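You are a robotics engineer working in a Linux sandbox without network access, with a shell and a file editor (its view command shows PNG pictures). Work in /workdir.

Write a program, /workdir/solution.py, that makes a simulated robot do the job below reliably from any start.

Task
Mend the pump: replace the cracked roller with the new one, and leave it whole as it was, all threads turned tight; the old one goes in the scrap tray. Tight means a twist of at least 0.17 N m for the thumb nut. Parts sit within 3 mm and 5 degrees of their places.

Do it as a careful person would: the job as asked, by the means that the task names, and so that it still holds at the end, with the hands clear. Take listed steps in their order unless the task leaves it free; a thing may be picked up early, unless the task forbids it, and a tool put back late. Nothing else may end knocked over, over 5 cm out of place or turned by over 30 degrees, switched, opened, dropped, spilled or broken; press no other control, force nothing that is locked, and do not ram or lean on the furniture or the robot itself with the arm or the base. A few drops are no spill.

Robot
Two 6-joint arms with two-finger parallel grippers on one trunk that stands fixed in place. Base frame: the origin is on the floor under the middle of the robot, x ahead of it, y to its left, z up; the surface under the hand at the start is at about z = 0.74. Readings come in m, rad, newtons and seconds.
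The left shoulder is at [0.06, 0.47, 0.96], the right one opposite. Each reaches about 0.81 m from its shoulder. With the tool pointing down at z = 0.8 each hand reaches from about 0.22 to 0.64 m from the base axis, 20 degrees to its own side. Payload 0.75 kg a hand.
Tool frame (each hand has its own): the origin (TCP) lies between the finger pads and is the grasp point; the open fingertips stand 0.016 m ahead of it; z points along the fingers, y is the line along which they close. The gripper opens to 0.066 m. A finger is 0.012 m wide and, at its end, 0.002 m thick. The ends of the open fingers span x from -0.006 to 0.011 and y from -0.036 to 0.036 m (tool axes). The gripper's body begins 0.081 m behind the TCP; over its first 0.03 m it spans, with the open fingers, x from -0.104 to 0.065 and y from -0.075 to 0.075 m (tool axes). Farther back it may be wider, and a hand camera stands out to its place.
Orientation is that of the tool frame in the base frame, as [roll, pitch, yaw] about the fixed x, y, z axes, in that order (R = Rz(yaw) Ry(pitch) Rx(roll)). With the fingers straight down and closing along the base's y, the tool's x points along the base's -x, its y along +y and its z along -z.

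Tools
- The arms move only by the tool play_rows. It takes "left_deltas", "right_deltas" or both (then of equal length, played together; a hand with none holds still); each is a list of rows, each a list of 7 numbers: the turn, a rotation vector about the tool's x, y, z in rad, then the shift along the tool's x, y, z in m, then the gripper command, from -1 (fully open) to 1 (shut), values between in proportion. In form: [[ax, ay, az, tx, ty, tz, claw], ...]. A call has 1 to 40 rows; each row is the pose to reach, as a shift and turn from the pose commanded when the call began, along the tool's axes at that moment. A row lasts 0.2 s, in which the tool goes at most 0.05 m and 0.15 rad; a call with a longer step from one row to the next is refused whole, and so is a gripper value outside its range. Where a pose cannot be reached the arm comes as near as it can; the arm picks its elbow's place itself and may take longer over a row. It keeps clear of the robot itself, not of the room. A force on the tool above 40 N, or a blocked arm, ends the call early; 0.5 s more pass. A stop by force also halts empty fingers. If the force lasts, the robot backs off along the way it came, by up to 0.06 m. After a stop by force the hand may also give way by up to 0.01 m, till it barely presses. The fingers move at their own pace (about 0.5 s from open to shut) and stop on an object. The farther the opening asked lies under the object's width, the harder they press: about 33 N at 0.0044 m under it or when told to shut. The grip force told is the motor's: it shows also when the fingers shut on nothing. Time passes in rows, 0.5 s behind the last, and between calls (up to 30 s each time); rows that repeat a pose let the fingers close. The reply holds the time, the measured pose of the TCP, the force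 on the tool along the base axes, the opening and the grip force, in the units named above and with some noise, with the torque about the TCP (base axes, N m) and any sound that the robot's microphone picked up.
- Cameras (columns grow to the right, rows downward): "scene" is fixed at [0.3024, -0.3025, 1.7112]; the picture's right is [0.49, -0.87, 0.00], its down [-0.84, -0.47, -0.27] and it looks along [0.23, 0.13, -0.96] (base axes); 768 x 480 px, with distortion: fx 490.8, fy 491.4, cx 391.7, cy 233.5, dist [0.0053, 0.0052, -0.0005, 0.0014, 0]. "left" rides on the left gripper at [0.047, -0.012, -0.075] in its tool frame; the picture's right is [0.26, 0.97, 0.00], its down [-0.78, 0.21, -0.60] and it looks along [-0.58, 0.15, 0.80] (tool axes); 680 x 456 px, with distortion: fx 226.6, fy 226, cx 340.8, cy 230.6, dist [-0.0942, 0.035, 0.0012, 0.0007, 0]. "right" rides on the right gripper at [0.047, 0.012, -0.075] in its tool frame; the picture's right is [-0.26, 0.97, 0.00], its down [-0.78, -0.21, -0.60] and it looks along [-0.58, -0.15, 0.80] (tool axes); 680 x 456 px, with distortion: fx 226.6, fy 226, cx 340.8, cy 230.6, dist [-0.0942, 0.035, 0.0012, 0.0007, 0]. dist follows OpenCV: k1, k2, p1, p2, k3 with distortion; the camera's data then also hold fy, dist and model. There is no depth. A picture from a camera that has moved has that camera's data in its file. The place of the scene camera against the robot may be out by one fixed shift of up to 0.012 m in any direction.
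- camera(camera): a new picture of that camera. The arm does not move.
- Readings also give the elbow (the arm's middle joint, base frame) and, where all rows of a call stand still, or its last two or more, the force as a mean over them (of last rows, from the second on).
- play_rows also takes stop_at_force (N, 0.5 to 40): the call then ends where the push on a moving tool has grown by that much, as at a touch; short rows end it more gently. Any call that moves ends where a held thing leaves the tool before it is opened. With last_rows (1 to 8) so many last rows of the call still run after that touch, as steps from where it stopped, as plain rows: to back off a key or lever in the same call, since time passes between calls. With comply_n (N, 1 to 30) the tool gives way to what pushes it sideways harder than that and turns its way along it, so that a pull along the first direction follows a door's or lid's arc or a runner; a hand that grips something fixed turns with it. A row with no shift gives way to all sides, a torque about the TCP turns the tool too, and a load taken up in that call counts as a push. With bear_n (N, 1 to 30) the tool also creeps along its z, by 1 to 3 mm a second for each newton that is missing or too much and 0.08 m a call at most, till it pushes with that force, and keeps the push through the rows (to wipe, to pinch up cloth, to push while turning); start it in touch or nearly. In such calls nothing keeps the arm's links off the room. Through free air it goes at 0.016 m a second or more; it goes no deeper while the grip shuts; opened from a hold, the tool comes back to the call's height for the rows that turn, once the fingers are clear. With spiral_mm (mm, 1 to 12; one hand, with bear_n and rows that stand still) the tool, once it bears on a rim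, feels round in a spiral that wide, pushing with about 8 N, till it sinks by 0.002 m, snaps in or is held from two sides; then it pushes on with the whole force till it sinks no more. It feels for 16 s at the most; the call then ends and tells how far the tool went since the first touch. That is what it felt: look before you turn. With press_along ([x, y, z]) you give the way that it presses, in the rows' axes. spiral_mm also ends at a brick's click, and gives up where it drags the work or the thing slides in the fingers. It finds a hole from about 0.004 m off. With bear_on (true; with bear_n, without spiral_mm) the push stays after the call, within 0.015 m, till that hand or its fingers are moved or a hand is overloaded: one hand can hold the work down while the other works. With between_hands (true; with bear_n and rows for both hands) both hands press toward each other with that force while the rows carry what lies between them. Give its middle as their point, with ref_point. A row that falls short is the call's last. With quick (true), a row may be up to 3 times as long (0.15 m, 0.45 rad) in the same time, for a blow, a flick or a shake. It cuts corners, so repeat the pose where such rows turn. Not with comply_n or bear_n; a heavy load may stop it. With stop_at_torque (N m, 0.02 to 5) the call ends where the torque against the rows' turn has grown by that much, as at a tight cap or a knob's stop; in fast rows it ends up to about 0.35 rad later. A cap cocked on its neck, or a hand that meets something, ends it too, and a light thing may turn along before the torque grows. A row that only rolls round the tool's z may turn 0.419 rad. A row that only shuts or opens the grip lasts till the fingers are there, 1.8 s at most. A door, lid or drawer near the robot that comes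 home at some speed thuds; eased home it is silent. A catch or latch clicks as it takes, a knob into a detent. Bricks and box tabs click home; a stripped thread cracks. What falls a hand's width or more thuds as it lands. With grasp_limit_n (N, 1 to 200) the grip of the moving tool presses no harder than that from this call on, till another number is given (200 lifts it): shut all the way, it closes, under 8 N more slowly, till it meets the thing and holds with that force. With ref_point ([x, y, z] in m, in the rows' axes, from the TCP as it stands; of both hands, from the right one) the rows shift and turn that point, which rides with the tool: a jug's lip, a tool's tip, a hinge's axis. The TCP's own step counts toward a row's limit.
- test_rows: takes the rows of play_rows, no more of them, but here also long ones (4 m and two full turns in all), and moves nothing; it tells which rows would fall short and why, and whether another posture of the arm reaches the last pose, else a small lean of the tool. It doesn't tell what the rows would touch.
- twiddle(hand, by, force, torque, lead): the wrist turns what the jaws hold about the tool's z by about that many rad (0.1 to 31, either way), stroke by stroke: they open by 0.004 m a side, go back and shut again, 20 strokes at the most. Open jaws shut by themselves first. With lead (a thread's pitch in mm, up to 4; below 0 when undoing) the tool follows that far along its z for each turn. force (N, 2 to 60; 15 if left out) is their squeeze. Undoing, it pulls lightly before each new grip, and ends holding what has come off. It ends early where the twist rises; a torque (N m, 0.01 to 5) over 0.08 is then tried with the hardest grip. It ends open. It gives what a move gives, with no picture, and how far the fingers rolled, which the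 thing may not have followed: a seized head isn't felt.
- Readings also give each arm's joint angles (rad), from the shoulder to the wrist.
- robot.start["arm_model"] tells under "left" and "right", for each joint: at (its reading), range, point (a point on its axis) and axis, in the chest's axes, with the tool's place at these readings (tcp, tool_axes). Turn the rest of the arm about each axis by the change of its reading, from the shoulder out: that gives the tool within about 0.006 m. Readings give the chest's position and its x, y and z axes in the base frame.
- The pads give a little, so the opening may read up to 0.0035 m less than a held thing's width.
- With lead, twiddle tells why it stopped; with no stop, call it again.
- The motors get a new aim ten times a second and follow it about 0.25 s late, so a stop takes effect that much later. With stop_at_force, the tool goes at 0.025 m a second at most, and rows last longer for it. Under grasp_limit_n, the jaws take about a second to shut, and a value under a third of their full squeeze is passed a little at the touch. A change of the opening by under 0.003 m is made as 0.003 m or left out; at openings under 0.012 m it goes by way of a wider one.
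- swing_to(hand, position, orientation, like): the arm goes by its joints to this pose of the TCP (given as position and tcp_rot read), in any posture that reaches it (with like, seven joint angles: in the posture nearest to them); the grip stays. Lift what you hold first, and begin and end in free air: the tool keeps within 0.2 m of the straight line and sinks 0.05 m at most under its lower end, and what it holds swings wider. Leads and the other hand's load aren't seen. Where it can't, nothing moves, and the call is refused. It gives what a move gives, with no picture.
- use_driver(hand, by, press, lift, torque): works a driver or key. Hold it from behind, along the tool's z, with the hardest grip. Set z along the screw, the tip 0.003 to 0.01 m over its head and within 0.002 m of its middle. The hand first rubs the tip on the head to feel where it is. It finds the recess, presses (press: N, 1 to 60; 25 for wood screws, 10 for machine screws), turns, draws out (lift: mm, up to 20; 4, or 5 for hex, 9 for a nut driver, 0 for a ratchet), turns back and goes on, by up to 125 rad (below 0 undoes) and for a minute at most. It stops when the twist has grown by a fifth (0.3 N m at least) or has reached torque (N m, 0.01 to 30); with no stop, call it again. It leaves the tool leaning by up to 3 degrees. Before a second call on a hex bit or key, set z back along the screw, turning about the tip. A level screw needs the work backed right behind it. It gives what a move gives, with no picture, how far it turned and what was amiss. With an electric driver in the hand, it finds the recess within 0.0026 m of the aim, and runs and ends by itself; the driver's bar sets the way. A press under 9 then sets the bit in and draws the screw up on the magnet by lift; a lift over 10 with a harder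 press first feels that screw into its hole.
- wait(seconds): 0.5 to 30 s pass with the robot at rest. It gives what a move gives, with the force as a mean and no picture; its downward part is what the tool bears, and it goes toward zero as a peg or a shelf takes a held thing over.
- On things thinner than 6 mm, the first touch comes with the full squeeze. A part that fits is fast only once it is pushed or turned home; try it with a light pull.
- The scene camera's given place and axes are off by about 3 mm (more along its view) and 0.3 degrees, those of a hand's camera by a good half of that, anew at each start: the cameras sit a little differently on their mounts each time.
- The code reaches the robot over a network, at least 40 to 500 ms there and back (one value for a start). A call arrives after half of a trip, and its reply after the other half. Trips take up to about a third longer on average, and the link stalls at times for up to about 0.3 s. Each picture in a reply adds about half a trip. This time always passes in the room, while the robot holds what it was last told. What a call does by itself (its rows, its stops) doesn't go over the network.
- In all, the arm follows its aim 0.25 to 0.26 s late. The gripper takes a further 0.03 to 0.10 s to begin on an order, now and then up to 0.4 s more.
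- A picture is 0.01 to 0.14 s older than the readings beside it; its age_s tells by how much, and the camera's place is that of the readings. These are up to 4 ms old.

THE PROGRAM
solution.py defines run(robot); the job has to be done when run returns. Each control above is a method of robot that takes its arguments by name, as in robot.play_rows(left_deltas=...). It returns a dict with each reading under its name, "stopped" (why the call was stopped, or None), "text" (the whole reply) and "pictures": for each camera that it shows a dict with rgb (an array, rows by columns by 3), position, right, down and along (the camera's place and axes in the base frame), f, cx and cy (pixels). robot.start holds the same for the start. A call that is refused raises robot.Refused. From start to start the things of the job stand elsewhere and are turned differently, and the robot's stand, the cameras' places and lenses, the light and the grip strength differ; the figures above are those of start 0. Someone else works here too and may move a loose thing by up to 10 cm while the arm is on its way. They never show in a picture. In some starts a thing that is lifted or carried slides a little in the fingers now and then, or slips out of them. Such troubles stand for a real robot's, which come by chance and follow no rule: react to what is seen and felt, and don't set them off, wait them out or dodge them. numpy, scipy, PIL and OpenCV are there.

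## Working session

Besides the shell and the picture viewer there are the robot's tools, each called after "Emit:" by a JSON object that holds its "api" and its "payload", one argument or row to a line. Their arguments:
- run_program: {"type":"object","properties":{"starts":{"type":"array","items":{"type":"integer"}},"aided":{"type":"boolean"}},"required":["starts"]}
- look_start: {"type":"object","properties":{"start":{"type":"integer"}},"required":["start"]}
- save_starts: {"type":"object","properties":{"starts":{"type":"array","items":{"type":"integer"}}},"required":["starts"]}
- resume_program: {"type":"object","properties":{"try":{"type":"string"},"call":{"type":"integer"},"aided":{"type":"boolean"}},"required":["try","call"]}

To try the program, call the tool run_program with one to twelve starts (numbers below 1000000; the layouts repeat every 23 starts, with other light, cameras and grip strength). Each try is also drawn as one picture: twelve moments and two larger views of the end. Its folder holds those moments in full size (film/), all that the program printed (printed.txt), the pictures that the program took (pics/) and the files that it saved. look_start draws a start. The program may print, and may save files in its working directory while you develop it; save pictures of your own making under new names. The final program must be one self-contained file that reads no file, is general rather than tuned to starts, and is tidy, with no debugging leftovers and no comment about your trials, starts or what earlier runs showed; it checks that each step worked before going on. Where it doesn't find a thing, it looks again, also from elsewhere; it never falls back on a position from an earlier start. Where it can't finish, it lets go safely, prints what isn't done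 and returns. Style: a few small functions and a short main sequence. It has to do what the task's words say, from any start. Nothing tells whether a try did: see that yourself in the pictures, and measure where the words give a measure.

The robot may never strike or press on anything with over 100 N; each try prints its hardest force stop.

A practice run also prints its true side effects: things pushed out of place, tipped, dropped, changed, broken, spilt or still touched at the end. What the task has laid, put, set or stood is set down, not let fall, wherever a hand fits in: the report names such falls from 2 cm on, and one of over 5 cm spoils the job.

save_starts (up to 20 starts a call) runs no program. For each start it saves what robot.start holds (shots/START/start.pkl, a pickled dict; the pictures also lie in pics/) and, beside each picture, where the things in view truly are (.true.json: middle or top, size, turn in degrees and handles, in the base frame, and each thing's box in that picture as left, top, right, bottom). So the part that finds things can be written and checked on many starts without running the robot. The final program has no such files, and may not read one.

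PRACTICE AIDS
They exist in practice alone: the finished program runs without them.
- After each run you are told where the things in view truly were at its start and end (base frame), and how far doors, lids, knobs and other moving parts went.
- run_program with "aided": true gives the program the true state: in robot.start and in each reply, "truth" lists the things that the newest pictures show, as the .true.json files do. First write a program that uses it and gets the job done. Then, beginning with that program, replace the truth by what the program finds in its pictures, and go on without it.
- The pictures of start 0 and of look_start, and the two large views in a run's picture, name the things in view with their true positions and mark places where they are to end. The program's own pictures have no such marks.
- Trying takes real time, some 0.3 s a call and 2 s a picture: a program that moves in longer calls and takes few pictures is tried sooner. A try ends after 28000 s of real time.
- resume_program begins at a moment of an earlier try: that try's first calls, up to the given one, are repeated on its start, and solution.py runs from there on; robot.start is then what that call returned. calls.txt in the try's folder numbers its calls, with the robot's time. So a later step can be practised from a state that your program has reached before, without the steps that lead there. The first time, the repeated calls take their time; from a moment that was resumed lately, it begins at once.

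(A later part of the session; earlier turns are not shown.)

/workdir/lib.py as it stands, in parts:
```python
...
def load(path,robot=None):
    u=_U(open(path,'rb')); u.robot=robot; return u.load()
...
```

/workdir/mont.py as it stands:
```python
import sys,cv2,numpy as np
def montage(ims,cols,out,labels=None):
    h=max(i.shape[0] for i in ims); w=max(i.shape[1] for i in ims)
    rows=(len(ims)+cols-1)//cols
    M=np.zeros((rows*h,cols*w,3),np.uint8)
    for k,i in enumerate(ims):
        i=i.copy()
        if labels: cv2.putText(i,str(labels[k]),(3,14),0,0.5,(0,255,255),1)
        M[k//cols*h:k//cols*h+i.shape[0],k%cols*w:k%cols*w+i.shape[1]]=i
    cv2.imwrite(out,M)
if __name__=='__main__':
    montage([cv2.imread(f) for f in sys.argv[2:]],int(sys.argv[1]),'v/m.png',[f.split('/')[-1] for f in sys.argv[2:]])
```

```bash
cd /workdir && cat src/e_job.py
```

```text
# ---------------------------------------------------------------- the job

TRIES = 5
TIGHT, LOOSE, PITCH = 0.111, 0.117, 0.001  # a nut's heights on the pump, and its way in one turn
LOOKOUTS = [np.array([x, side * y, TABLE]) for side in (1, -1)
            for x, y in ((0.6, 0.15), (0.6, 0.35), (0.42, 0.4), (0.42, 0.2), (0.26, 0.25), (0.26, 0.05))]


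class Part(Thing):
    """A loose part of the pump, which comes free `rise` above its seat.

    The fingers take it `hold` above its foot, and at its seat up to `play` rad off square (0: it is not round)."""

    def __init__(self, name, shape, tone, sides, seat, rise, hold, play):
        super().__init__(name, shape, tone, sides)
        self.seat, self.rise, self.hold, self.play = shift(seat[0] / 1000, 0, seat[1]), rise, hold, play

    def grasp(self, hand, pose):
        """The tool's pose in the part's frame, to take it from above as it stands or lies at `pose`."""
        hold, play, square = (self.hold, self.play, 0) if pose[2, 2] > 0.7 else (self.height / 2, 0, np.pi / 2)
        off = wrap(hand.heading(pose) - bearing(pose[:, 0]) - square, np.pi)
        tool = hand.leaned(shift(*apply(pose, UP * hold)) @ downward(hand.heading(pose) - off + np.clip(off, -play, play)))
        return inv(pose) @ tool @ shift(z=0.003 - 0.008 * tilt(tool))

    def span(self, held):
        """An opening that clears the part."""
        return min(np.ptp(apply(inv(held), self.shape[0][0])[:, 1]) + 0.013, OPEN)


class Bench:
    """What is known of the things on the table. One hand works at a time, while the other is parked."""

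    def __init__(self, robot):
        self.robot = robot
        self.hands = [Hand(robot, "left"), Hand(robot, "right")]
        self.pump = Thing("pump", HOUSING, (-0.11, 0.22, -0.78))
        self.tray = Thing("scrap tray", TRAY, (0.89, 0.11, -0.75))
        self.board = Thing("spares board", BOARD, (-0.56, 0.15, -0.5))
        self.nuts = [Part("thumb nut", NUT, (-0.07, 0.19, -1.45), 4, (way * STUD_X, TIGHT), 0.006, 0.011, 2) for way in (1, -1)]
        self.cover = Part("cover", COVER, (-0.07, 0.07, -0.3), 1, (0, 0.075), 0.016, 0.044, 0)
        self.bridge = Part("bridge", BRIDGE, (0.57, -0.38, -0.8), 2, (0, 0.0944), 0.009, 0.007, 0)
        self.old = Part("cracked roller", ROLLER, (0.22, -0.3, -0.75), 2, (PIN_X, 0.066), 0.037, 0.02, 0.6)
        self.new = Part("new roller", ROLLER, (-0.03, 0.09, 0), 2, (PIN_X, 0.066), 0.037, 0.02, 0.6)
        self.mounted = [self.old, self.bridge, self.cover, *self.nuts]
        self.things = [self.pump, self.tray, self.board, self.new, *self.mounted]
        self.hand, self.load, self.held = self.hands[0], None, None  # held: the tool's pose in the load's frame

    def seat(self, part):
        return self.pump.pose @ part.seat

    def nearest(self, pose, wanted=None):
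        """The hand for a place: the wanted one if it is in easy reach, else the nearer one."""
        if wanted and apart(wanted.shoulder, pose) < Hand.REACH:
            return wanted
        return min(self.hands, key=lambda hand: apart(hand.shoulder, pose))

    def use(self, hand):
        if hand is not self.hand:
            self.hand.park()
            self.hand = hand
        if not hand.calibrated and self.pump.pose is not None:
            self.face(self.pump.pose)
            self.sight()
            hand.calibrated = True

    def face(self, pose):
        """Bring the hand's camera over a place, or as near as it goes."""
        hand, reach = self.hand, np.clip(apart(self.hand.shoulder, pose) - 0.01, 0.26, 0.62)
        place = apply(hand.shoulder @ turn(z=hand.heading(pose)), [reach, 0, 0])
        hand.width = hand.width if self.load else OPEN
        hand.go(hand.above(hand.pose), hand.above(shift(*place) @ downward(hand.heading(pose))))

    def hiding(self, but=None):
        """The fingers and their load, which hide things from the hand's camera."""
        if self.load in (None, but):
            return self.hand.fingers()
        return self.hand.fingers() + placed(self.load.opaque, self.hand.pose @ inv(self.held), 30, False)

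    def sight(self):
        """Look at the pump, and learn from it where the hand truly is, or else where the pump has slid to."""
        hand, likely = self.hand, self.pump.pose
        view, others, slack = hand.look(), self.hiding(), [0.01] * 3 + [0.05] * 3
        shape = HOUSING + sum((placed(part.opaque, part.seat, 5, False) for part in self.mounted), [])
        pose, quality, information = view.fit(shape, likely, others, slack)
        if quality < 0.85:
            pose = view.search(shape, likely, others, 0.04, 0.002, np.linspace(-0.12, 0.12, 7))
            pose, quality, information = view.fit(shape, pose, others, slack, WIDE)
        measured = likely @ inv(pose) @ hand.pose
        print('  sight', mm(gap(measured, hand.pose)), round(quality, 2), end=' '); quality < .9 and show(view, placed(shape, pose) + others, 'sight') is None  # DBG
        if quality < 0.65:
            raise Trouble("the pump is not where it was")
        lever = carry(shift(*-measured[:3, 3]) @ likely)
        if not hand.learn(measured, 4 * lever @ inv(information) @ lever.T + np.diag([1e-8] * 3 + [1e-6] * 3)):
            self.place_pump(pose, likely)
        view.pose = hand.pose @ hand.mount
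        return view

    def place_pump(self, pose, before):
        """Take the pump to stand level at this pose, and the same way round as before."""
        yaw = bearing(before[:, 0]) + wrap(bearing(pose[:, 0]) - bearing(before[:, 0]), np.pi)
        self.pump.pose = shift(*pose[:2, 3], TABLE) @ turn(z=yaw)
        print('PUMP', mm(gap(self.pump.pose, shift())))  # DBG

    def measure(self, part, view, likely):
        """Where a part is in a close view."""
        others = self.hiding(part)
        pose, quality, _ = view.fit(part.shape, likely, others, np.r_[[0.002] * 3, 0.01 + 0.03 * abs(likely[2, :3])])
        for start in (likely, view.search(part.shape, likely, others, 0.012, 0.001)):
            other, merit, _ = view.fit(part.shape, start, others, [0.004] * 3 + [0.1] * 3, WIDE)
            if merit > quality + 0.12:
                pose, quality = other, merit
        print('  measure', part.name, mm(gap(pose, likely)), round(quality, 2)); show(view, placed(part.shape, pose) + others, part.name[:3]); LOG.append((part.name, _N[0], view.raw, view.pose, likely, pose, others, self.robot.last.get('truth'), self.pump.pose))  # DBG
        if quality < (0.55 if part.opaque else 0.35):
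            raise Trouble(f"the {part.name} is not where it should be")
        return pose

    def overview(self):
        self.hand.park()
        return View(self.robot.camera(camera="scene")["pictures"]["scene"])

    def close_view(self, pose):
        self.use(self.hand if self.load else self.nearest(pose, self.hand))
        self.face(pose)
        return self.hand.look()

    def views(self, thing):
        """Ever more views in which a thing may show: where it was, where its colour shows, and all over the table."""
        if thing.pose is not None:
            yield self.close_view(thing.pose)
        overview = self.overview()
        if not isinstance(thing, Part):
            yield overview
        for place in overview.patches(thing) + LOOKOUTS:
            yield self.close_view(shift(*place))

    def find(self, thing):
        for view in self.views(thing):
            others = self.hiding() + ([] if thing is self.pump else placed(HOUSING, self.pump.pose, 10, False))
            places = [place for place in view.patches(thing) if view.f * thing.radius > 7 * norm(place - view.pose[:3, 3])]
            pose, quality = max((view.match(thing, place, others) for place in places), key=lambda fit: fit[1], default=(None, 0))
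            print(' find', thing.name, len(places), round(quality, 2), quality and mm(gap(pose, shift()))); show(view, quality and placed(thing.shape, pose) + others, 'find'); LOG.append(('find ' + thing.name, _N[0], view.raw, view.pose, None, pose, others, self.robot.last.get('truth'), self.pump.pose))  # DBG
            if quality > 0.74:
                thing.pose = pose
                return
        raise Trouble(f"the {thing.name} is nowhere to be seen")

    def find_pump(self):
        before, self.pump.pose = self.pump.pose, None
        try:
            self.find(self.pump)
            self.place_pump(self.pump.pose, shift() if before is None else before)
        except Trouble:
            self.pump.pose = before
            raise

    def free_spot(self, part, hands):
        """A place on the table with room for a part and the fingers, which all these hands reach."""
        places = BENCH[::5, ::5].reshape(-1, 3)
        away = lambda pose: norm(places[:, :2] - pose[:2, 3], axis=1)
        reach = np.array([away(hand.shoulder) for hand in hands])
        fit = (reach.min(0) > 0.28) & (reach.max(0) < 0.575) & (places[:, 0] > 0.2 + part.radius) & (abs(places[:, 1]) < 0.5)
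        room = np.min([away(thing.pose) - thing.radius - part.radius - 0.04 * (thing is self.pump) for thing in self.things
                       if thing.pose is not None and thing not in (part, *self.mounted)], axis=0)
        merit = np.minimum(room, 0.05) - 0.1 * away(shift(0.33, 0.28 * np.mean([hand.sign for hand in hands])))
        return shift(*places[fit][merit[fit].argmax()])


class Job(Bench):
    """The work. Each step raises Trouble if its check fails, and can be begun again after `recover`."""

    def check_hold(self, view):
        """See how the load sits in the fingers now."""
        self.held = inv(self.measure(self.load, view, self.hand.pose @ inv(self.held))) @ self.hand.pose

    def reach_for(self, part, held):
        """Bring the open fingers round a part."""
        hand, mounted = self.hand, part in self.mounted
        hand.width = part.span(held)
        hand.hover((self.seat(part) if mounted else part.pose) @ held)
        view = self.sight() if mounted else hand.look()
        part.pose = self.seat(part) if mounted else self.measure(part, view, part.pose)
        hand.settle(part.pose @ held, 0.001)

    def take(self, part, held):
        hand = self.hand
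        self.reach_for(part, held)
        hand.grip(0)
        state(hand, 'gripped')  # DBG
        self.load, self.held = part, inv(part.pose) @ hand.pose
        if part in self.mounted:
            self.mounted.remove(part)
        hand.slide(UP * (part.rise + 0.012), free=False)
        if hand.opening < EMPTY:
            raise Trouble(f"the fingers missed the {part.name}")
        with suppress(Trouble):
            self.check_hold(hand.look())

    def let_go(self):
        hand, part = self.hand, self.load
        part.pose, self.load = hand.pose @ inv(self.held), None
        hand.grip(part.span(self.held))
        hand.slide(UP * 0.03)

    def put(self, pose):
        """Set the load down."""
        hand, part = self.hand, self.load
        hand.hover(pose @ self.held, 0.015)
        with suppress(Trouble):
            self.check_hold(hand.look())
        if hand.opening < EMPTY:
            raise Trouble(f"the {part.name} has slipped out")
        hand.slide(UP * (part.foot(pose) - part.foot(hand.pose @ inv(self.held)) - 0.004), free=False)
        state(hand, 'down'); print(mm(gap(hand.pose @ inv(self.held), pose)))  # DBG
        self.let_go()
        part.pose = self.measure(part, hand.look(), part.resting(part.pose))

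    def set_aside(self, *others):
        """Set the load on a free spot, in reach of other hands too. If it lies, its top points at the shoulder."""
        hand, part = self.hand, self.load
        spot, rest = self.free_spot(part, {hand, *others}), part.rest(part.pose)
        back = (turn(z=0.4) @ rest)[:, 2] if abs(rest[2, 2]) < 0.7 else (rest @ self.held)[:, 0]
        self.put(spot @ turn(z=hand.heading(spot) - bearing(-back)) @ rest)

    def tip_up(self, part):
        """Give a part a quarter turn: take it aslant, and set it down aslant with the wrist rolled half round."""
        middle, heading = shift(*apply(part.pose, UP * part.height / 2)), self.hand.heading(part.pose)
        off = wrap(heading - bearing(part.pose[:, 0]) - np.pi / 2, np.pi)
        self.take(part, inv(part.pose) @ middle @ downward(heading - off) @ turn(y=-0.8) @ shift(z=0.002))
        pose = middle @ downward(heading + 2.7) @ turn(y=0.68) @ inv(self.held)
        self.put(shift(z=TABLE - part.foot(pose)) @ pose)

    def bring(self, part, hand):
        """See to it that a loose part stands upright in easy reach of a hand."""
        for _ in range(4):
            if part.pose is not None:
                self.use(self.nearest(part.pose, hand))
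            self.find(part)
            upright = part.pose[2, 2] > 0.7
            if upright and apart(hand.shoulder, part.pose) < Hand.REACH:
                return
            self.use(self.nearest(part.pose, self.hand))
            if upright:
                self.square_up(part)
            self.take(part, part.grasp(self.hand, part.pose))
            self.set_aside(*([hand] if upright else self.hands))
            if not upright:
                self.tip_up(part)
        raise Trouble(f"the {part.name} does not stand in reach")

    def square_up(self, part, held=downward(0)):
        """Of the poses that an upright part's symmetry allows, choose the one that lets the hand face it."""
        angle = self.hand.heading(part.pose) - bearing(-(part.pose @ held)[:, 0])
        part.pose = part.pose @ turn(z=angle if part.play else angle - wrap(angle, np.pi))

    def fetch(self, part, goal):
        """Get a part into the hand that serves a goal, held as that goal needs it."""
        hand = self.nearest(self.tray.pose if part is self.old else self.pump.pose)
        if part in self.mounted:
            self.use(self.nearest(self.pump.pose))
            self.take(part, part.grasp(self.hand, self.seat(part)))
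            if self.hand is hand:
                return
            self.set_aside(hand)
        self.bring(part, hand)
        self.use(hand)
        held = part.grasp(hand, goal)
        self.square_up(part, held)
        self.take(part, held)

    def press_home(self, part):
        """Lower the load onto its seat, ever more firmly where it sticks once it is in. True if it gets there."""
        hand, push, before = self.hand, 0.003, 1
        while push < 0.03:
            miss = gap(self.seat(part), hand.pose @ inv(self.held))
            left = -miss[2]
            print('  press', mm(miss), hand.force)  # DBG
            if left > before - 0.001:
                if left < 0.0025:
                    self.check_hold(self.sight())
                    return (hand.pose @ inv(self.held) - self.seat(part))[2, 3] < 0.003
                if left > part.rise - 0.003:
                    break
                push += 0.005
            before = left
            hand.slide(np.r_[miss[:2], -min(left, 0.009) - push], free=False)
        return False

    def mount(self, part):
        self.fetch(part, self.seat(part))
        hand = self.hand
        hand.hover(self.seat(part) @ self.held, part.rise + 0.014)
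        for k in range(8):
            self.check_hold(self.sight())
            aside = apply(turn(z=2.4 * k), [0.0005 * np.sqrt(k), 0, part.rise + 0.005])
            entry = shift(*aside) @ self.seat(part) @ self.held
            hand.go(hand.angles(entry), speed=0.04)
            hand.settle(entry, 0.0005)
            if self.press_home(part):
                break
            hand.slide(UP * (entry[2, 3] - hand.pose[2, 3] + 0.008), free=False)
        else:
            raise Trouble(f"the {part.name} does not go onto its seat")
        self.mounted.append(part)
        self.let_go()
        self.check_seat(part)

    def check_seat(self, part):
        view = self.sight()
        pose = inv(self.seat(part)) @ self.measure(part, view, self.seat(part))
        if norm(pose[:3, 3]) > 0.0028 or tilt(pose) > 0.08:
            raise Trouble(f"the {part.name} does not sit as it should")

    def stroke(self, nut, sweep, force, **options):
        """Roll back with open fingers, grip the nut and turn it from -sweep to sweep. True if the twist ended that."""
        hand, rise = self.hand, nut.seat[2, 3] - TIGHT
        hand.roll(0.035, -sweep)
        with suppress(Trouble):
            self.sight()
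        pose = self.seat(nut) @ nut.grasp(hand, self.seat(nut))
        pose = pose @ turn(z=bearing((inv(pose) @ hand.pose)[:, 0]))
        *aside, depth = (inv(pose) @ hand.pose)[:3, 3]
        if norm(aside) > 0.002 or not -0.002 < depth < rise + 0.004 - 0.007 * tilt(pose):
            hand.settle(pose @ shift(z=np.clip(depth, 0, rise)), 0.0012)
        stopped = hand.roll(0, sweep, grasp_limit_n=force, **options)
        state(hand, f'stroke {sweep} twist {hand.twist:.2f}')  # DBG
        if hand.opening < 0.018:
            raise Trouble("the fingers lost the thumb nut")
        nut.seat[2, 3] = np.clip(nut.seat[2, 3] - PITCH * sweep / np.pi, TIGHT, LOOSE)
        if stopped:
            hand.go(hand.q, free=False)
        return bool(stopped)

    def unscrew(self, nut):
        self.use(self.nearest(self.pump.pose))
        self.reach_for(nut, nut.grasp(self.hand, self.seat(nut)))
        self.stroke(nut, -0.4, HARD)
        while nut.seat[2, 3] < LOOSE:
            self.stroke(nut, -2.8, 9)
        self.stroke(nut, -2.8, 9)
        self.leave(nut)

    def tighten(self, nut):
        """Spin a nut down, slowly at the last, then turn it on in short strokes till two have felt a firm twist."""
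        self.use(self.nearest(self.pump.pose))
        hand, snug, firm = self.hand, False, 0
        self.reach_for(nut, nut.grasp(hand, self.seat(nut)))
        while nut.seat[2, 3] > TIGHT + 0.002:
            self.stroke(nut, 2.8, 9)
        for _ in range(12):
            if snug:
                self.stroke(nut, 0.08, HARD)
                snug, firm = hand.twist > 0.12, firm + (hand.twist > 0.27)
            else:
                snug = self.stroke(nut, 2.7, 18, pace=0.145, stop_at_torque=0.13)
            if firm == 2:
                return self.leave(nut)
        raise Trouble("the thumb nut does not get tight")

    def leave(self, nut):
        """Draw the fingers off a nut, and check that it has come as far as it was turned."""
        self.hand.roll(0.037, 0)
        self.hand.slide(UP * 0.03)
        pose = self.measure(nut, self.sight(), self.seat(nut))
        self.hand.go(self.hand.above(self.hand.pose))
        self.hand.swing(self.hand.aim)
        if abs(pose[2, 3] - self.seat(nut)[2, 3]) > 0.002:
            nut.seat[2, 3] = np.clip(pose[2, 3] - TABLE, TIGHT, LOOSE)
            raise Trouble("the thumb nut has not followed the fingers")

    def look_round(self):
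        for hand in self.hands:
            hand.park()
            hand.see_fingers()
        self.find_pump()
        self.find(self.tray)
        for place in self.overview().patches(self.board)[:1]:
            self.board.pose = self.new.pose = shift(*place)

    def lay_ready(self):
        self.bring(self.new, self.nearest(self.pump.pose))

    def take_off(self, part):
        if part in self.mounted:
            self.fetch(part, self.seat(part))
            self.set_aside()
        else:
            self.find(part)

    def spot_crack(self):
        """The cracked roller is the one that has gone brown."""
        self.use(self.nearest(self.pump.pose))
        self.face(self.pump.pose)
        tops = np.array([disc(7.5, 94, x) for x in (-PIN_X, PIN_X)])
        brown = np.median(self.sight().tones(apply(self.pump.pose, tops)) @ [1, -1, 0], axis=1)
        print('brown', brown)  # DBG
        if not abs(brown[1] - brown[0]) > 0.2:
            raise Trouble("the rollers look alike")
        self.old.seat = self.new.seat = shift(np.sign(brown[1] - brown[0]) * PIN_X / 1000, 0, 0.066)

    def in_tray(self):
        self.find(self.tray)
        self.find(self.old)
        middle = apply(inv(self.tray.pose) @ self.old.pose, UP * self.old.height / 2)
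        return (abs(middle) < [0.06, 0.045, 0.03]).all()

    def scrap(self):
        if self.old in self.mounted or not self.in_tray():
            self.fetch(self.old, self.tray.pose)
            self.find(self.tray)
            spot = shift(*self.tray.pose[:2, 3], TABLE + 0.004)
            self.put(spot @ turn(z=self.hand.heading(spot) - bearing(-self.held[:, 0])))

    def recover(self):
        """Come clear with empty fingers, whatever was going on."""
        hand, part = self.hand, self.load
        if part or hand.opening > EMPTY:
            hand.grip(0 if part else min(hand.opening + 0.012, max(hand.width, 0.037)))
        if part and hand.opening < EMPTY:
            part.pose, self.load = hand.pose @ inv(self.held), None
            if apart(part.pose, self.seat(part)) < 0.005:
                self.mounted.append(part)
        if hand.pose[2, 3] < TRAVEL - 0.02:
            hand.slide(UP * 0.04, free=False)
            hand.go(hand.above(hand.pose))
        hand.swing(hand.aim)
        if self.load:
            self.set_aside()

    def attempt(self, step, *arguments):
        for again in range(TRIES):
            try:
                if again:
                    self.recover()
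                    self.find_pump()
                step(*arguments)
                return True
            except (Trouble, self.robot.Refused) as trouble:
                print(f"Trouble: {trouble}.")
                state(self.hand, 'trouble'); truth(self.robot)  # DBG
        return False

    def steps(self):
        yield "find the pump and the scrap tray", self.look_round
        yield "lay the new roller ready", self.lay_ready
        for nut in self.nuts:
            yield "unscrew a thumb nut", self.unscrew, nut
            yield "take it off", self.take_off, nut
        for part in (self.cover, self.bridge):
            yield f"take off the {part.name}", self.take_off, part
        yield "tell which roller is cracked", self.spot_crack
        yield "put it in the scrap tray", self.scrap
        for part in (self.new, self.bridge, self.cover):
            yield f"mount the {part.name}", self.mount, part
        for nut in self.nuts:
            yield "set a thumb nut on", self.mount, nut
            yield "turn it tight", self.tighten, nut
        yield "check the scrap tray", self.scrap
```

View /workdir/start0/pics/000_scene.png

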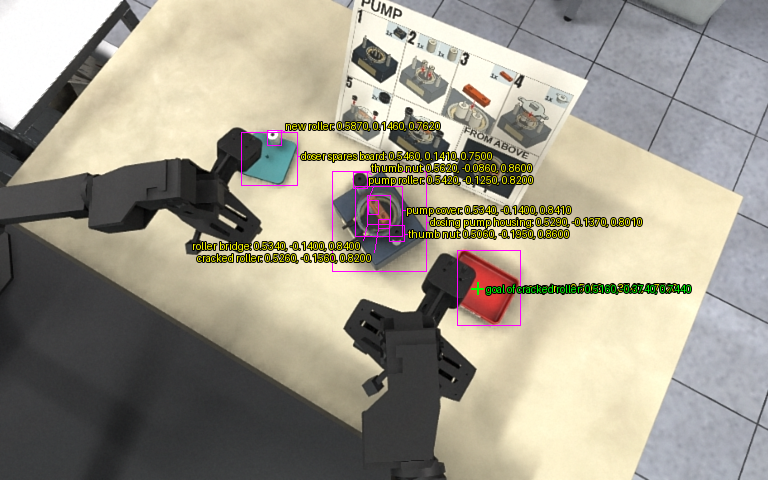

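```bash
cd /workdir && cat t7.py t8.py t9.py t11.py t12.py m.sh sub.py; ls runs runs/026_start4 runs/026_start8; cat runs/026_start4/printed.txt | head -60
```

```text
from lib import *
import json,glob
def things(s):
    T={}
    for f in glob.glob(f'shots/{s}/pics/*.true.json'):
        for o in json.load(open(f))['things']:
            if 'centre' in o: T[o['name']]=o
    return T
if __name__=='__main__':
  for s in range(23):
    T=things(s); g=lambda n:(T[n]['centre'][:2],T[n]['yaw']) if n in T else None
    r=T.get('new roller')
    ex=''
    if r:
        d=np.array(r['centre'][:2])-[.06,.47]; b=T.get('doser spares board')
        ex=f"z{r['centre'][2]} t{r['tilt']} d{norm(d):.3f} hd{np.degrees(bearing(d)):.0f} pump{norm(np.subtract(r['centre'],T['pump cover']['centre'])[:2]):.2f}" if 'pump cover' in T else ''
        if b: ex+=' inb'+str(np.round(apply(inv(shift(*b['centre'])@turn(z=np.radians(b['yaw']))),r['centre'])[:2]*1e3))
    print(s,'P',g('dosing pump housing'),'T',g('scrap tray'),'B',g('doser spares board'),'R',g('new roller'),ex)
from t7 import *
import time
from mont import montage
TH={'pump cover':Thing('pump',HOUSING,(-.11,.22,-.78)),'scrap tray':Thing('tray',TRAY,(.89,.11,-.75)),'doser spares board':Thing('board',BOARD,(-.56,.15,-.5)),'new roller':Thing('roller',ROLLER,(-.03,.09,0),2)}
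ims=[]
for s in range(23):
    T=things(s); v=View(pickle.load(open(f'shots/{s}/start.pkl','rb'))['pictures']['scene']); out=f'{s}'
    sh=[]
    for n,t in TH.items():
        t0=time.time(); P=v.patches(t)
        d=lambda p: int(norm(p[:2]-T[n]['centre'][:2])*1e3) if n in T else -1
        out+=f' | {t.name[0]}'
        for k,p in enumerate(P):
            if t.name=='roller': out+=f' {d(p)}'; continue
            pose,q=v.match(t,p,[]); out+=f' {d(p)}>{d(pose[:3,3])}:{q:.2f}'
            if k==0: sh+=placed(t.shape,pose); out+=f'z{(pose[2,3]-TABLE)*1e3:.0f}'
    print(out,flush=True)
    if s in (0,4,10,19): ims.append(show(v,sh,'',2)[100:800,200:1200])
montage(ims,2,'v/m.png')
from t7 import *
from mont import montage
t=Thing('tray',TRAY,(.89,.11,-.75))
ims=[];lab=[]
def crop(v,shape,k=4,w=400,h=300):
    im=show(v,shape,'',k); c=(v.project(np.vstack([s[0] for s in shape]).mean(0))*k).astype(int)
    im=cv2.copyMakeBorder(im,600,600,600,600,0); return im[c[1]+600-h//2:c[1]+600+h//2,c[0]+600-w//2:c[0]+600+w//2]
if __name__=='__main__':
  for s in (0,3,4,9,11,14,15,16,17,18,21,22,1,13,20,12):
    v=View(pickle.load(open(f'shots/{s}/start.pkl','rb'))['pictures']['scene']); T=things(s)
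    for p in v.patches(t)[:1]:
        pose,q=v.match(t,p,[]); ims.append(crop(v,placed(t.shape,pose))); lab.append(f"{s} {q:.2f} {T.get('scrap tray',{}).get('size')}")
  montage(ims,4,'v/m.png',lab)
from lib import *
def views(run):
    for name,n,raw,vp,likely,pose,others,*rest in load(f'runs/{run}/log.pkl'):
        v=View(raw); v.pose=vp; yield (name,n,v,likely,pose,others,*rest)
if __name__=='__main__':
  for run,ns,c in (('025_start0',(15,10,14),None),('025_start4',(5,9),None)):
    for name,n,v,likely,pose,others in views(run):
        if n not in ns: continue
        g=BENCH+UP*.02; t=v.tones(g); tb=np.median(t[t[...,2]>=np.nanquantile(t[...,2],.6)],axis=0)
        p={15:(.332,-.003),9:(.627,.116)}.get(n) or pose[:2,3]
        d=norm(BENCH[...,:2]-p,axis=2)
        print(run,n,'table',tb.round(2),'ring',np.nanmedian(t[(d>.02)&(d<.035)]-tb,axis=0).round(2),'in',np.nanquantile(t[d<.012]-tb,[.25,.5,.75],axis=0).T.round(2).tolist())
from t11 import *
import sys
from mont import montage
from t9 import crop
t=Thing('roller',ROLLER,(-.03,.09,0),2); ims=[];lab=[]
for run,P,N in (('025_start0',[(.595,.149),(.332,-.003)],32),('026_start4',[(.627,.116)],21),('026_start8',[(.564,.263)],21),('025_start4',[(.627,.116)],12)):
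    for name,n,v,likely,pose,others,*_ in views(run):
        if name!='find new roller' or n>N: continue
        out=''
        for p in v.patches(t):
            sz=v.f*t.radius/norm(p-v.pose[:3,3])
            if sz<7: continue
            pose,q=v.match(t,p,others); d=min(norm(pose[:2,3]-x) for x in P)
            out+=f' {"T" if d<.035 else "f"}{q:.2f}{"u" if pose[2,2]>.7 else "l"}'
            if d<.035 or q>.66: ims.append(crop(v,placed(t.shape,pose),5,200,200)); lab.append(f'{run[-1]} {n} {q:.2f}')
        if out: print(run[-1],n,out,end=' |')
    print()
montage(ims,8,'v/m.png',lab)
#!/bin/bash
# m.sh run cols scale n1 n2 ...
cd /workdir; r=$1; c=$2; s=$3; shift 3; f=""; for n in "$@"; do f="$f $(ls runs/$r/d$(printf %03d $n)_*)"; done
python mont.py $c $f; python -c "
import cv2; im=cv2.imread('v/m.png'); cv2.imwrite('v/m.png',cv2.resize(im,None,fx=$s,fy=$s,interpolation=cv2.INTER_AREA))"
def sub(p,*pairs):
    s=open(p).read()
    for a,b in pairs:
        assert s.count(a)>=1,(p,a)
        s=s.replace(a,b)
    open(p,'w').write(s)
runs:
003_start0
004_start0
004_start1
005_start1
006_start10
006_start19
006_start4
007_start19
008_start4
009_start4
010_start0
010_start12
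011_start0
012_start4
013_start4
014_start0
015_start4
016_start4
017_start4
018_start4
019_start4
020_start4
021_start4
022_start4
023_start4
024_start4
025_start0
025_start4
026_start4
026_start8

runs/026_start4:
calls.txt
ck_1.pkl
d001_fingers.jpg
d002_fingers.jpg
d003_find.jpg
d004_find.jpg
d005_find.jpg
d006_find.jpg
d007_find.jpg
d008_find.jpg
d009_find.jpg
d010_find.jpg
d011_find.jpg
d012_find.jpg
d013_find.jpg
d014_find.jpg
d015_find.jpg
d016_find.jpg
d017_find.jpg
d018_find.jpg
d019_find.jpg
d020_find.jpg
d021_find.jpg
d022_find.jpg
d023_find.jpg
d024_find.jpg
d025_find.jpg
d026_find.jpg
d027_find.jpg
d028_find.jpg
d029_find.jpg
d030_find.jpg
d031_find.jpg
d032_find.jpg
d033_find.jpg
d034_find.jpg
d035_find.jpg
d036_find.jpg
d037_find.jpg
film
film.png
log.pkl
moves.pkl
pics
printed.txt
solution.py

runs/026_start8:
calls.txt
ck_1.pkl
d001_fingers.jpg
d002_fingers.jpg
d003_find.jpg
d004_find.jpg
d005_sight.jpg
d006_find.jpg
d007_find.jpg
d008_find.jpg
d009_find.jpg
d010_find.jpg
d011_find.jpg
d012_find.jpg
d013_find.jpg
d014_find.jpg
d015_find.jpg
d016_find.jpg
d017_find.jpg
d018_find.jpg
d019_find.jpg
d020_find.jpg
d021_find.jpg
d022_find.jpg
d023_find.jpg
d024_find.jpg
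d025_find.jpg
d026_find.jpg
d027_find.jpg
d028_find.jpg
d029_find.jpg
d030_find.jpg
d031_find.jpg
d032_find.jpg
d033_find.jpg
d034_find.jpg
d035_find.jpg
d036_find.jpg
d037_find.jpg
d038_find.jpg
d039_find.jpg
d040_find.jpg
film
film.png
log.pkl
moves.pkl
pics
printed.txt
solution.py
left fingers [-0.1 -1.3  1.4][ 0. -0.  0.] 0.94
right fingers [ 3.2 -0.8  0.1][ 0.  0. -0.] 0.98
 find pump 2 0.93 [ 466.6 -151.   741.2][-0.  -0.  54.6]
PUMP [ 466.6 -151.   740. ][ 0.   0.  54.6]
 find scrap tray 1 0.86 [ 638.5 -386.6  741.2][ 0.  -0.  70.1]
== CHECKPOINT 1 call 10 t 12.4
  sight [ 6.2 -2.7 -0. ][ 0.  -1.4  2.1] 0.96 chi 1
 find new roller 0 0 0
 find new roller 0 0 0
 find new roller 0 0 0
 find new roller 0 0 0
  sight [ 5.2 -5.4  1.6][0.1 0.1 2.6] 0.96 chi 2
 find new roller 0 0 0
 find new roller 0 0 0
 find new roller 0 0 0
 find new roller 0 0 0
 find new roller 0 0 0
 find new roller 0 0 0
 find new roller 0 0 0
 find new roller 0 0 0
 find new roller 0 0 0
 find new roller 0 0 0
 find new roller 0 0 0
 find new roller 0 0 0
Trouble: the new roller is nowhere to be seen.
trouble t 94.6 p [253.4 -58.5 930.9] op 0.0659 F [-3.2 -5.3 -1.9] M [-0.06  0.05  0.01] gf 0.1 []
   T dosing pump housing [0.455, -0.143, 0.801] -126.0 0;   T pump roller [0.47, -0.132, 0.82] -126.0 0;   T new roller [0.636, 0.119, 0.751] -94.0 90;   T roller bridge [0.46, -0.146, 0.84] -126.0 0;   T pump cover [0.46, -0.146, 0.841] -126.0 0;   T thumb nut [0.496, -0.097, 0.86] -126.0 0;   T thumb nut [0.425, -0.196, 0.86] -126.0 0;   T cracked roller [0.45, -0.16, 0.82] -126.0 0;   T doser spares board [0.568, 0.155, 0.75] -93.0 0;
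 find pump 2 0.93 [ 466.6 -151.   741.2][-0.  -0.  54.6]
PUMP [ 466.6 -151.   740. ][ 0.   0.  54.6]
 find new roller 0 0 0
 find new roller 0 0 0
 find new roller 0 0 0
 find new roller 0 0 0
 find new roller 0 0 0
 find new roller 0 0 0
 find new roller 0 0 0
 find new roller 0 0 0
 find new roller 0 0 0
 find new roller 0 0 0
 find new roller 0 0 0
 find new roller 0 0 0
 find new roller 0 0 0
 find new roller 0 0 0
 find new roller 0 0 0
 find new roller 0 0 0
Trouble: the new roller is nowhere to be seen.
trouble t 171.4 p [252.8 -59.1 929.9] op 0.0659 F [-1.2 -6.5 -2.7] M [-0.01  0.03 -0.03] gf 0.1 []
   T dosing pump housing [0.455, -0.143, 0.801] -126.0 0;   T pump roller [0.47, -0.132, 0.82] -126.0 0;   T new roller [0.636, 0.119, 0.751] -94.0 90;   T roller bridge [0.46, -0.146, 0.84] -126.0 0;   T pump cover [0.46, -0.146, 0.841] -126.0 0;   T thumb nut [0.496, -0.097, 0.86] -126.0 0;   T thumb nut [0.425, -0.196, 0.86] -126.0 0;   T cracked roller [0.45, -0.16, 0.82] -126.0 0;   T doser spares board [0.568, 0.155, 0.75] -93.0 0;
Not done: lay the new roller ready; unscrew a thumb nut; take it off; unscrew a thumb nut; take it off; take off the cover; take off the bridge; tell which roller is cracked; put it in the scrap tray; mount the new roller; mount the bridge; mount the cover; set a thumb nut on; turn it tight; set a thumb nut on; turn it tight; check the scrap tray.
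```

```bash
cd /workdir && time python t12.py; python t7.py
```

```text
0 5  f0.67l f0.45l f0.52l |0 6  f0.40l f0.48l f0.59l |0 7  f0.55l f0.52l |0 8  f0.39l f0.44l f0.42l |0 10  T0.98u f0.58l f0.83l |0 15  T0.94u |0 16  f0.48l f0.53l |0 17  f0.47l f0.44l f0.55l |0 18  f0.70l f0.68l f0.36u f0.69l |0 21  f0.48l f0.50l f0.48l |0 22  f0.58l f0.59l f0.47l |0 23  f0.29l f0.79l f0.71l f0.40u |0 26  f0.33l f0.48l f0.42l |0 29  f0.43l |0 30  f0.43u |0 31  f0.44l f0.48l |0 32  f0.45l f0.53l |
4 5  f0.00u f0.22u |4 8  f0.00u f0.65l f0.00u |4 9  T0.75l f0.68l f0.72l |4 10  f0.00u f0.31l |4 11  f0.31l |
8 8  f0.47l f0.54l f0.57l |8 9  f0.50l f0.44l f0.42l |8 10  f0.00u f0.00u |8 11  f0.00u |8 17  f0.47l f0.44l f0.48l |8 18  f0.00u f0.05l f0.00u |8 20  f0.00u |
4 5  T0.71l f0.65l f0.62l f0.52l |4 8  T0.62l f0.63l f0.69l f0.65l |4 9  T0.64l f0.69l f0.50l f0.29l |4 12  T0.97l f0.00u f0.21l f0.00u |
0 P ([0.529, -0.137], -117.0) T ([0.516, -0.374], -91.0) B ([0.546, 0.141], -78.0) R ([0.587, 0.146], 110.0) z0.762 t0 d0.619 hd-32 pump0.29 inb[ 4. 41.]
1 P ([0.429, 0.052], -135.0) T ([0.525, -0.239], -85.0) B ([0.531, 0.244], -90.0) R ([0.603, 0.219], 87.0) z0.751 t90 d0.598 hd-25 pump0.24 inb[25. 72.]
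2 P ([0.507, -0.104], -118.0) T ([0.51, -0.39], -107.0) B ([0.536, 0.158], -95.0) R ([0.471, 0.215], -119.0) z0.751 t90 d0.484 hd-32 pump0.32 inb[-51. -70.]
3 P ([0.482, 0.067], -73.0) T ([0.55, -0.223], -80.0) B ([0.587, 0.339], -97.0) R ([0.615, 0.249], -167.0) z0.754 t0 d0.597 hd-22 pump0.22 inb[86. 39.]
4 P ([0.455, -0.143], -126.0) T None B ([0.568, 0.155], -93.0) R ([0.636, 0.119], -94.0) z0.751 t90 d0.675 hd-31 pump0.32 inb[32. 70.]
5 P ([0.456, -0.063], -145.0) T ([0.57, -0.377], -107.0) B ([0.552, 0.147], -73.0) R ([0.585, 0.178], 48.0) z0.762 t0 d0.601 hd-29 pump0.28 inb[-20.  41.]
6 P ([0.465, -0.069], -140.0) T None B ([0.587, 0.131], -86.0) R ([0.537, 0.207], 11.0) z0.751 t90 d0.545 hd-29 pump0.29 inb[-79. -45.]
7 P ([0.471, 0.067], -29.0) T None B ([0.621, 0.271], -107.0) R ([0.56, 0.306], -108.0) z0.751 t90 d0.526 hd-18 pump0.25 inb[-16. -69.]
8 P ([0.46, -0.059], -83.0) T ([0.546, -0.304], -87.0) B ([0.549, 0.196], -97.0) R ([0.564, 0.263], -10.0) z0.751 t90 d0.545 hd-22 pump0.34 inb[-68.   7.]
9 P ([0.456, -0.087], -63.0) T ([0.575, -0.302], -66.0) B ([0.581, 0.192], -92.0) R ([0.581, 0.268], -175.0) z0.751 t90 d0.559 hd-21 pump0.37 inb[-76.  -3.]
10 P ([0.417, 0.053], -144.0) T ([0.497, -0.267], -87.0) B ([0.501, 0.236], -108.0) R ([0.553, 0.267], 52.0) z0.762 t0 d0.533 hd-22 pump0.26 inb[-46.  40.]
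11 P ([0.503, -0.094], -123.0) T ([0.546, -0.308], -90.0) B ([0.633, 0.147], -60.0) R ([0.589, 0.212], -156.0) z0.751 t90 d0.589 hd-26 pump0.32 inb[-78.  -6.]
12 P ([0.526, -0.103], -117.0) T ([0.509, -0.358], -94.0) B ([0.51, 0.17], -72.0) R ([0.474, 0.146], -66.0) z0.762 t0 d0.526 hd-38 pump0.26 inb[ 12. -42.]
13 P ([0.464, -0.068], -52.0) T ([0.5, -0.299], -117.0) B ([0.522, 0.214], -81.0) R ([0.496, 0.188], -161.0) z0.762 t0 d0.519 hd-33 pump0.25 inb[ 22. -30.]
14 P ([0.464, -0.077], -102.0) T ([0.562, -0.342], -88.0) B ([0.526, 0.146], -100.0) R ([0.597, 0.102], -97.0) z0.751 t90 d0.651 hd-34 pump0.22 inb[31. 78.]
15 P ([0.434, -0.002], -114.0) T ([0.524, -0.311], -72.0) B ([0.495, 0.228], -68.0) R ([0.586, 0.195], -149.0) z0.754 t0 d0.594 hd-28 pump0.25 inb[65. 72.]
16 P ([0.467, -0.088], -117.0) T None B ([0.533, 0.211], -98.0) R ([0.557, 0.16], -76.0) z0.762 t0 d0.586 hd-32 pump0.26 inb[47. 31.]
17 P ([0.437, -0.074], -120.0) T ([0.501, -0.299], -115.0) B ([0.538, 0.171], -118.0) R ([0.561, 0.197], 9.0) z0.762 t0 d0.571 hd-29 pump0.30 inb[-34.   8.]
18 P ([0.443, -0.094], -22.0) T ([0.555, -0.314], -76.0) B ([0.552, 0.171], -97.0) R ([0.583, 0.129], 14.0) z0.762 t0 d0.624 hd-33 pump0.26 inb[38. 36.]
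19 P ([0.355, -0.016], -140.0) T ([0.549, -0.264], -88.0) B ([0.53, 0.239], -78.0) R ([0.578, 0.222], 91.0) z0.762 t0 d0.574 hd-26 pump0.33 inb[27. 43.]
20 P ([0.441, -0.035], -97.0) T ([0.57, -0.223], -123.0) B ([0.516, 0.237], -117.0) R ([0.545, 0.249], 59.0) z0.762 t0 d0.533 hd-24 pump0.30 inb[-24.  20.]
21 P ([0.475, -0.077], -168.0) T ([0.622, -0.288], -105.0) B ([0.55, 0.23], -80.0) R ([0.523, 0.142], -27.0) z0.754 t0 d0.567 hd-35 pump0.23 inb[ 82. -42.]
22 P ([0.516, -0.102], -110.0) T ([0.582, -0.333], -66.0) B ([0.512, 0.132], -87.0) R ([0.542, 0.209], 169.0) z0.754 t0 d0.548 hd-28 pump0.31 inb[-75.  34.]
real	0m37.400s
user	0m34.728s
sys	0m3.259s
```

View /workdir/v/m.png

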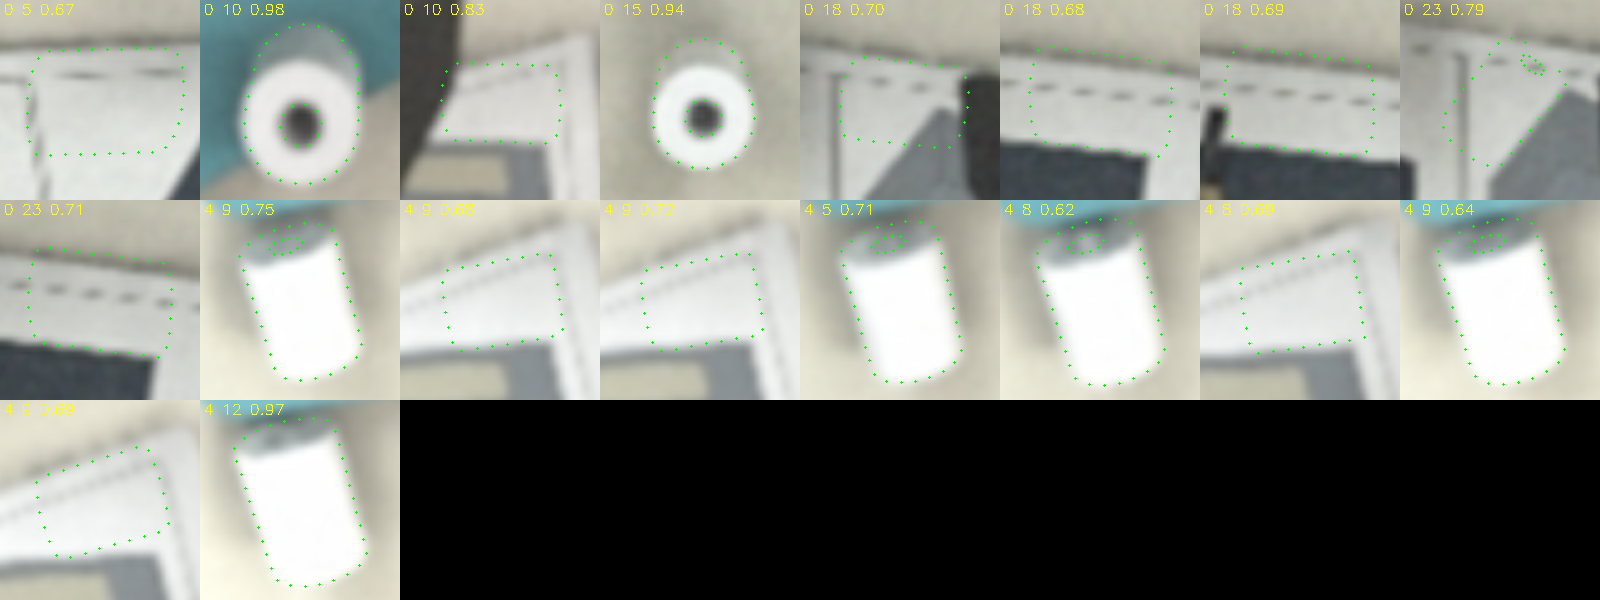

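```bash
cd /workdir && cat mont.py && cat > t13.py <<'E'
from t7 import *
from mont import montage
import os
ims=[];lab=[]
for s in sorted(int(x) for x in os.listdir('shots')):
    p=pickle.load(open(f'shots/{s}/start.pkl','rb'))['pictures']['scene']
    ims.append(cv2.resize(p['rgb'][...,::-1],None,fx=.33,fy=.33,interpolation=cv2.INTER_AREA)); lab.append(str(s))
montage(ims[:42],6,'v/m.png',lab)
E
python t13.py; cat shots/4/pics/000_scene.true.json | head -c 2500
```

```text
import sys,cv2,numpy as np
def montage(ims,cols,out,labels=None):
    h=max(i.shape[0] for i in ims); w=max(i.shape[1] for i in ims)
    rows=(len(ims)+cols-1)//cols
    M=np.zeros((rows*h,cols*w,3),np.uint8)
    for k,i in enumerate(ims):
        i=i.copy()
        if labels: cv2.putText(i,str(labels[k]),(3,14),0,0.5,(0,255,255),1)
        M[k//cols*h:k//cols*h+i.shape[0],k%cols*w:k%cols*w+i.shape[1]]=i
    cv2.imwrite(out,M)
if __name__=='__main__':
    montage([cv2.imread(f) for f in sys.argv[2:]],int(sys.argv[1]),'v/m.png',[f.split('/')[-1] for f in sys.argv[2:]])
{"time_s": 0.0, "things": [{"name": "dosing pump housing", "centre": [0.455, -0.143, 0.801], "size": [0.156, 0.132, 0.123], "yaw": -126.0, "tilt": 0, "foot_top_z": [0.74, 0.863], "box": [331, 247, 464, 362]}, {"name": "pump roller", "centre": [0.47, -0.132, 0.82], "size": [0.022, 0.022, 0.028], "yaw": -126.0, "tilt": 0, "foot_top_z": [0.806, 0.834], "box": [379, 276, 394, 295]}, {"name": "new roller", "centre": [0.636, 0.119, 0.751], "size": [0.022, 0.022, 0.028], "yaw": -94.0, "tilt": 90, "foot_top_z": [0.738, 0.764], "box": [181, 409, 210, 433]}, {"name": "roller bridge", "centre": [0.46, -0.146, 0.84], "size": [0.054, 0.016, 0.011], "yaw": -126.0, "tilt": 0, "foot_top_z": [0.834, 0.845], "box": [378, 254, 416, 280]}, {"name": "pump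 cover", "centre": [0.46, -0.146, 0.841], "size": [0.144, 0.086, 0.052], "yaw": -126.0, "tilt": 0, "foot_top_z": [0.815, 0.867], "box": [352, 242, 440, 300]}, {"name": "thumb nut", "centre": [0.496, -0.097, 0.86], "size": [0.025, 0.025, 0.018], "yaw": -126.0, "tilt": 0, "foot_top_z": [0.851, 0.869], "box": [350, 262, 369, 282]}, {"name": "thumb nut", "centre": [0.425, -0.196, 0.86], "size": [0.025, 0.025, 0.018], "yaw": -126.0, "tilt": 0, "foot_top_z": [0.851, 0.869], "box": [422, 230, 441, 248]}, {"name": "cracked roller", "centre": [0.45, -0.16, 0.82], "size": [0.022, 0.022, 0.028], "yaw": -126.0, "tilt": 0, "foot_top_z": [0.806, 0.834], "box": [399, 267, 414, 285]}, {"name": "scrap tray", "top": [0.629, -0.381, 0.744], "size": [0.124, 0.094], "yaw": -110.0}, {"name": "doser spares board", "centre": [0.568, 0.155, 0.75], "size": [0.1, 0.1, 0.02], "yaw": -93.0, "tilt": 0, "foot_top_z": [0.74, 0.76], "box": [171, 419, 283, 481]}]}
```

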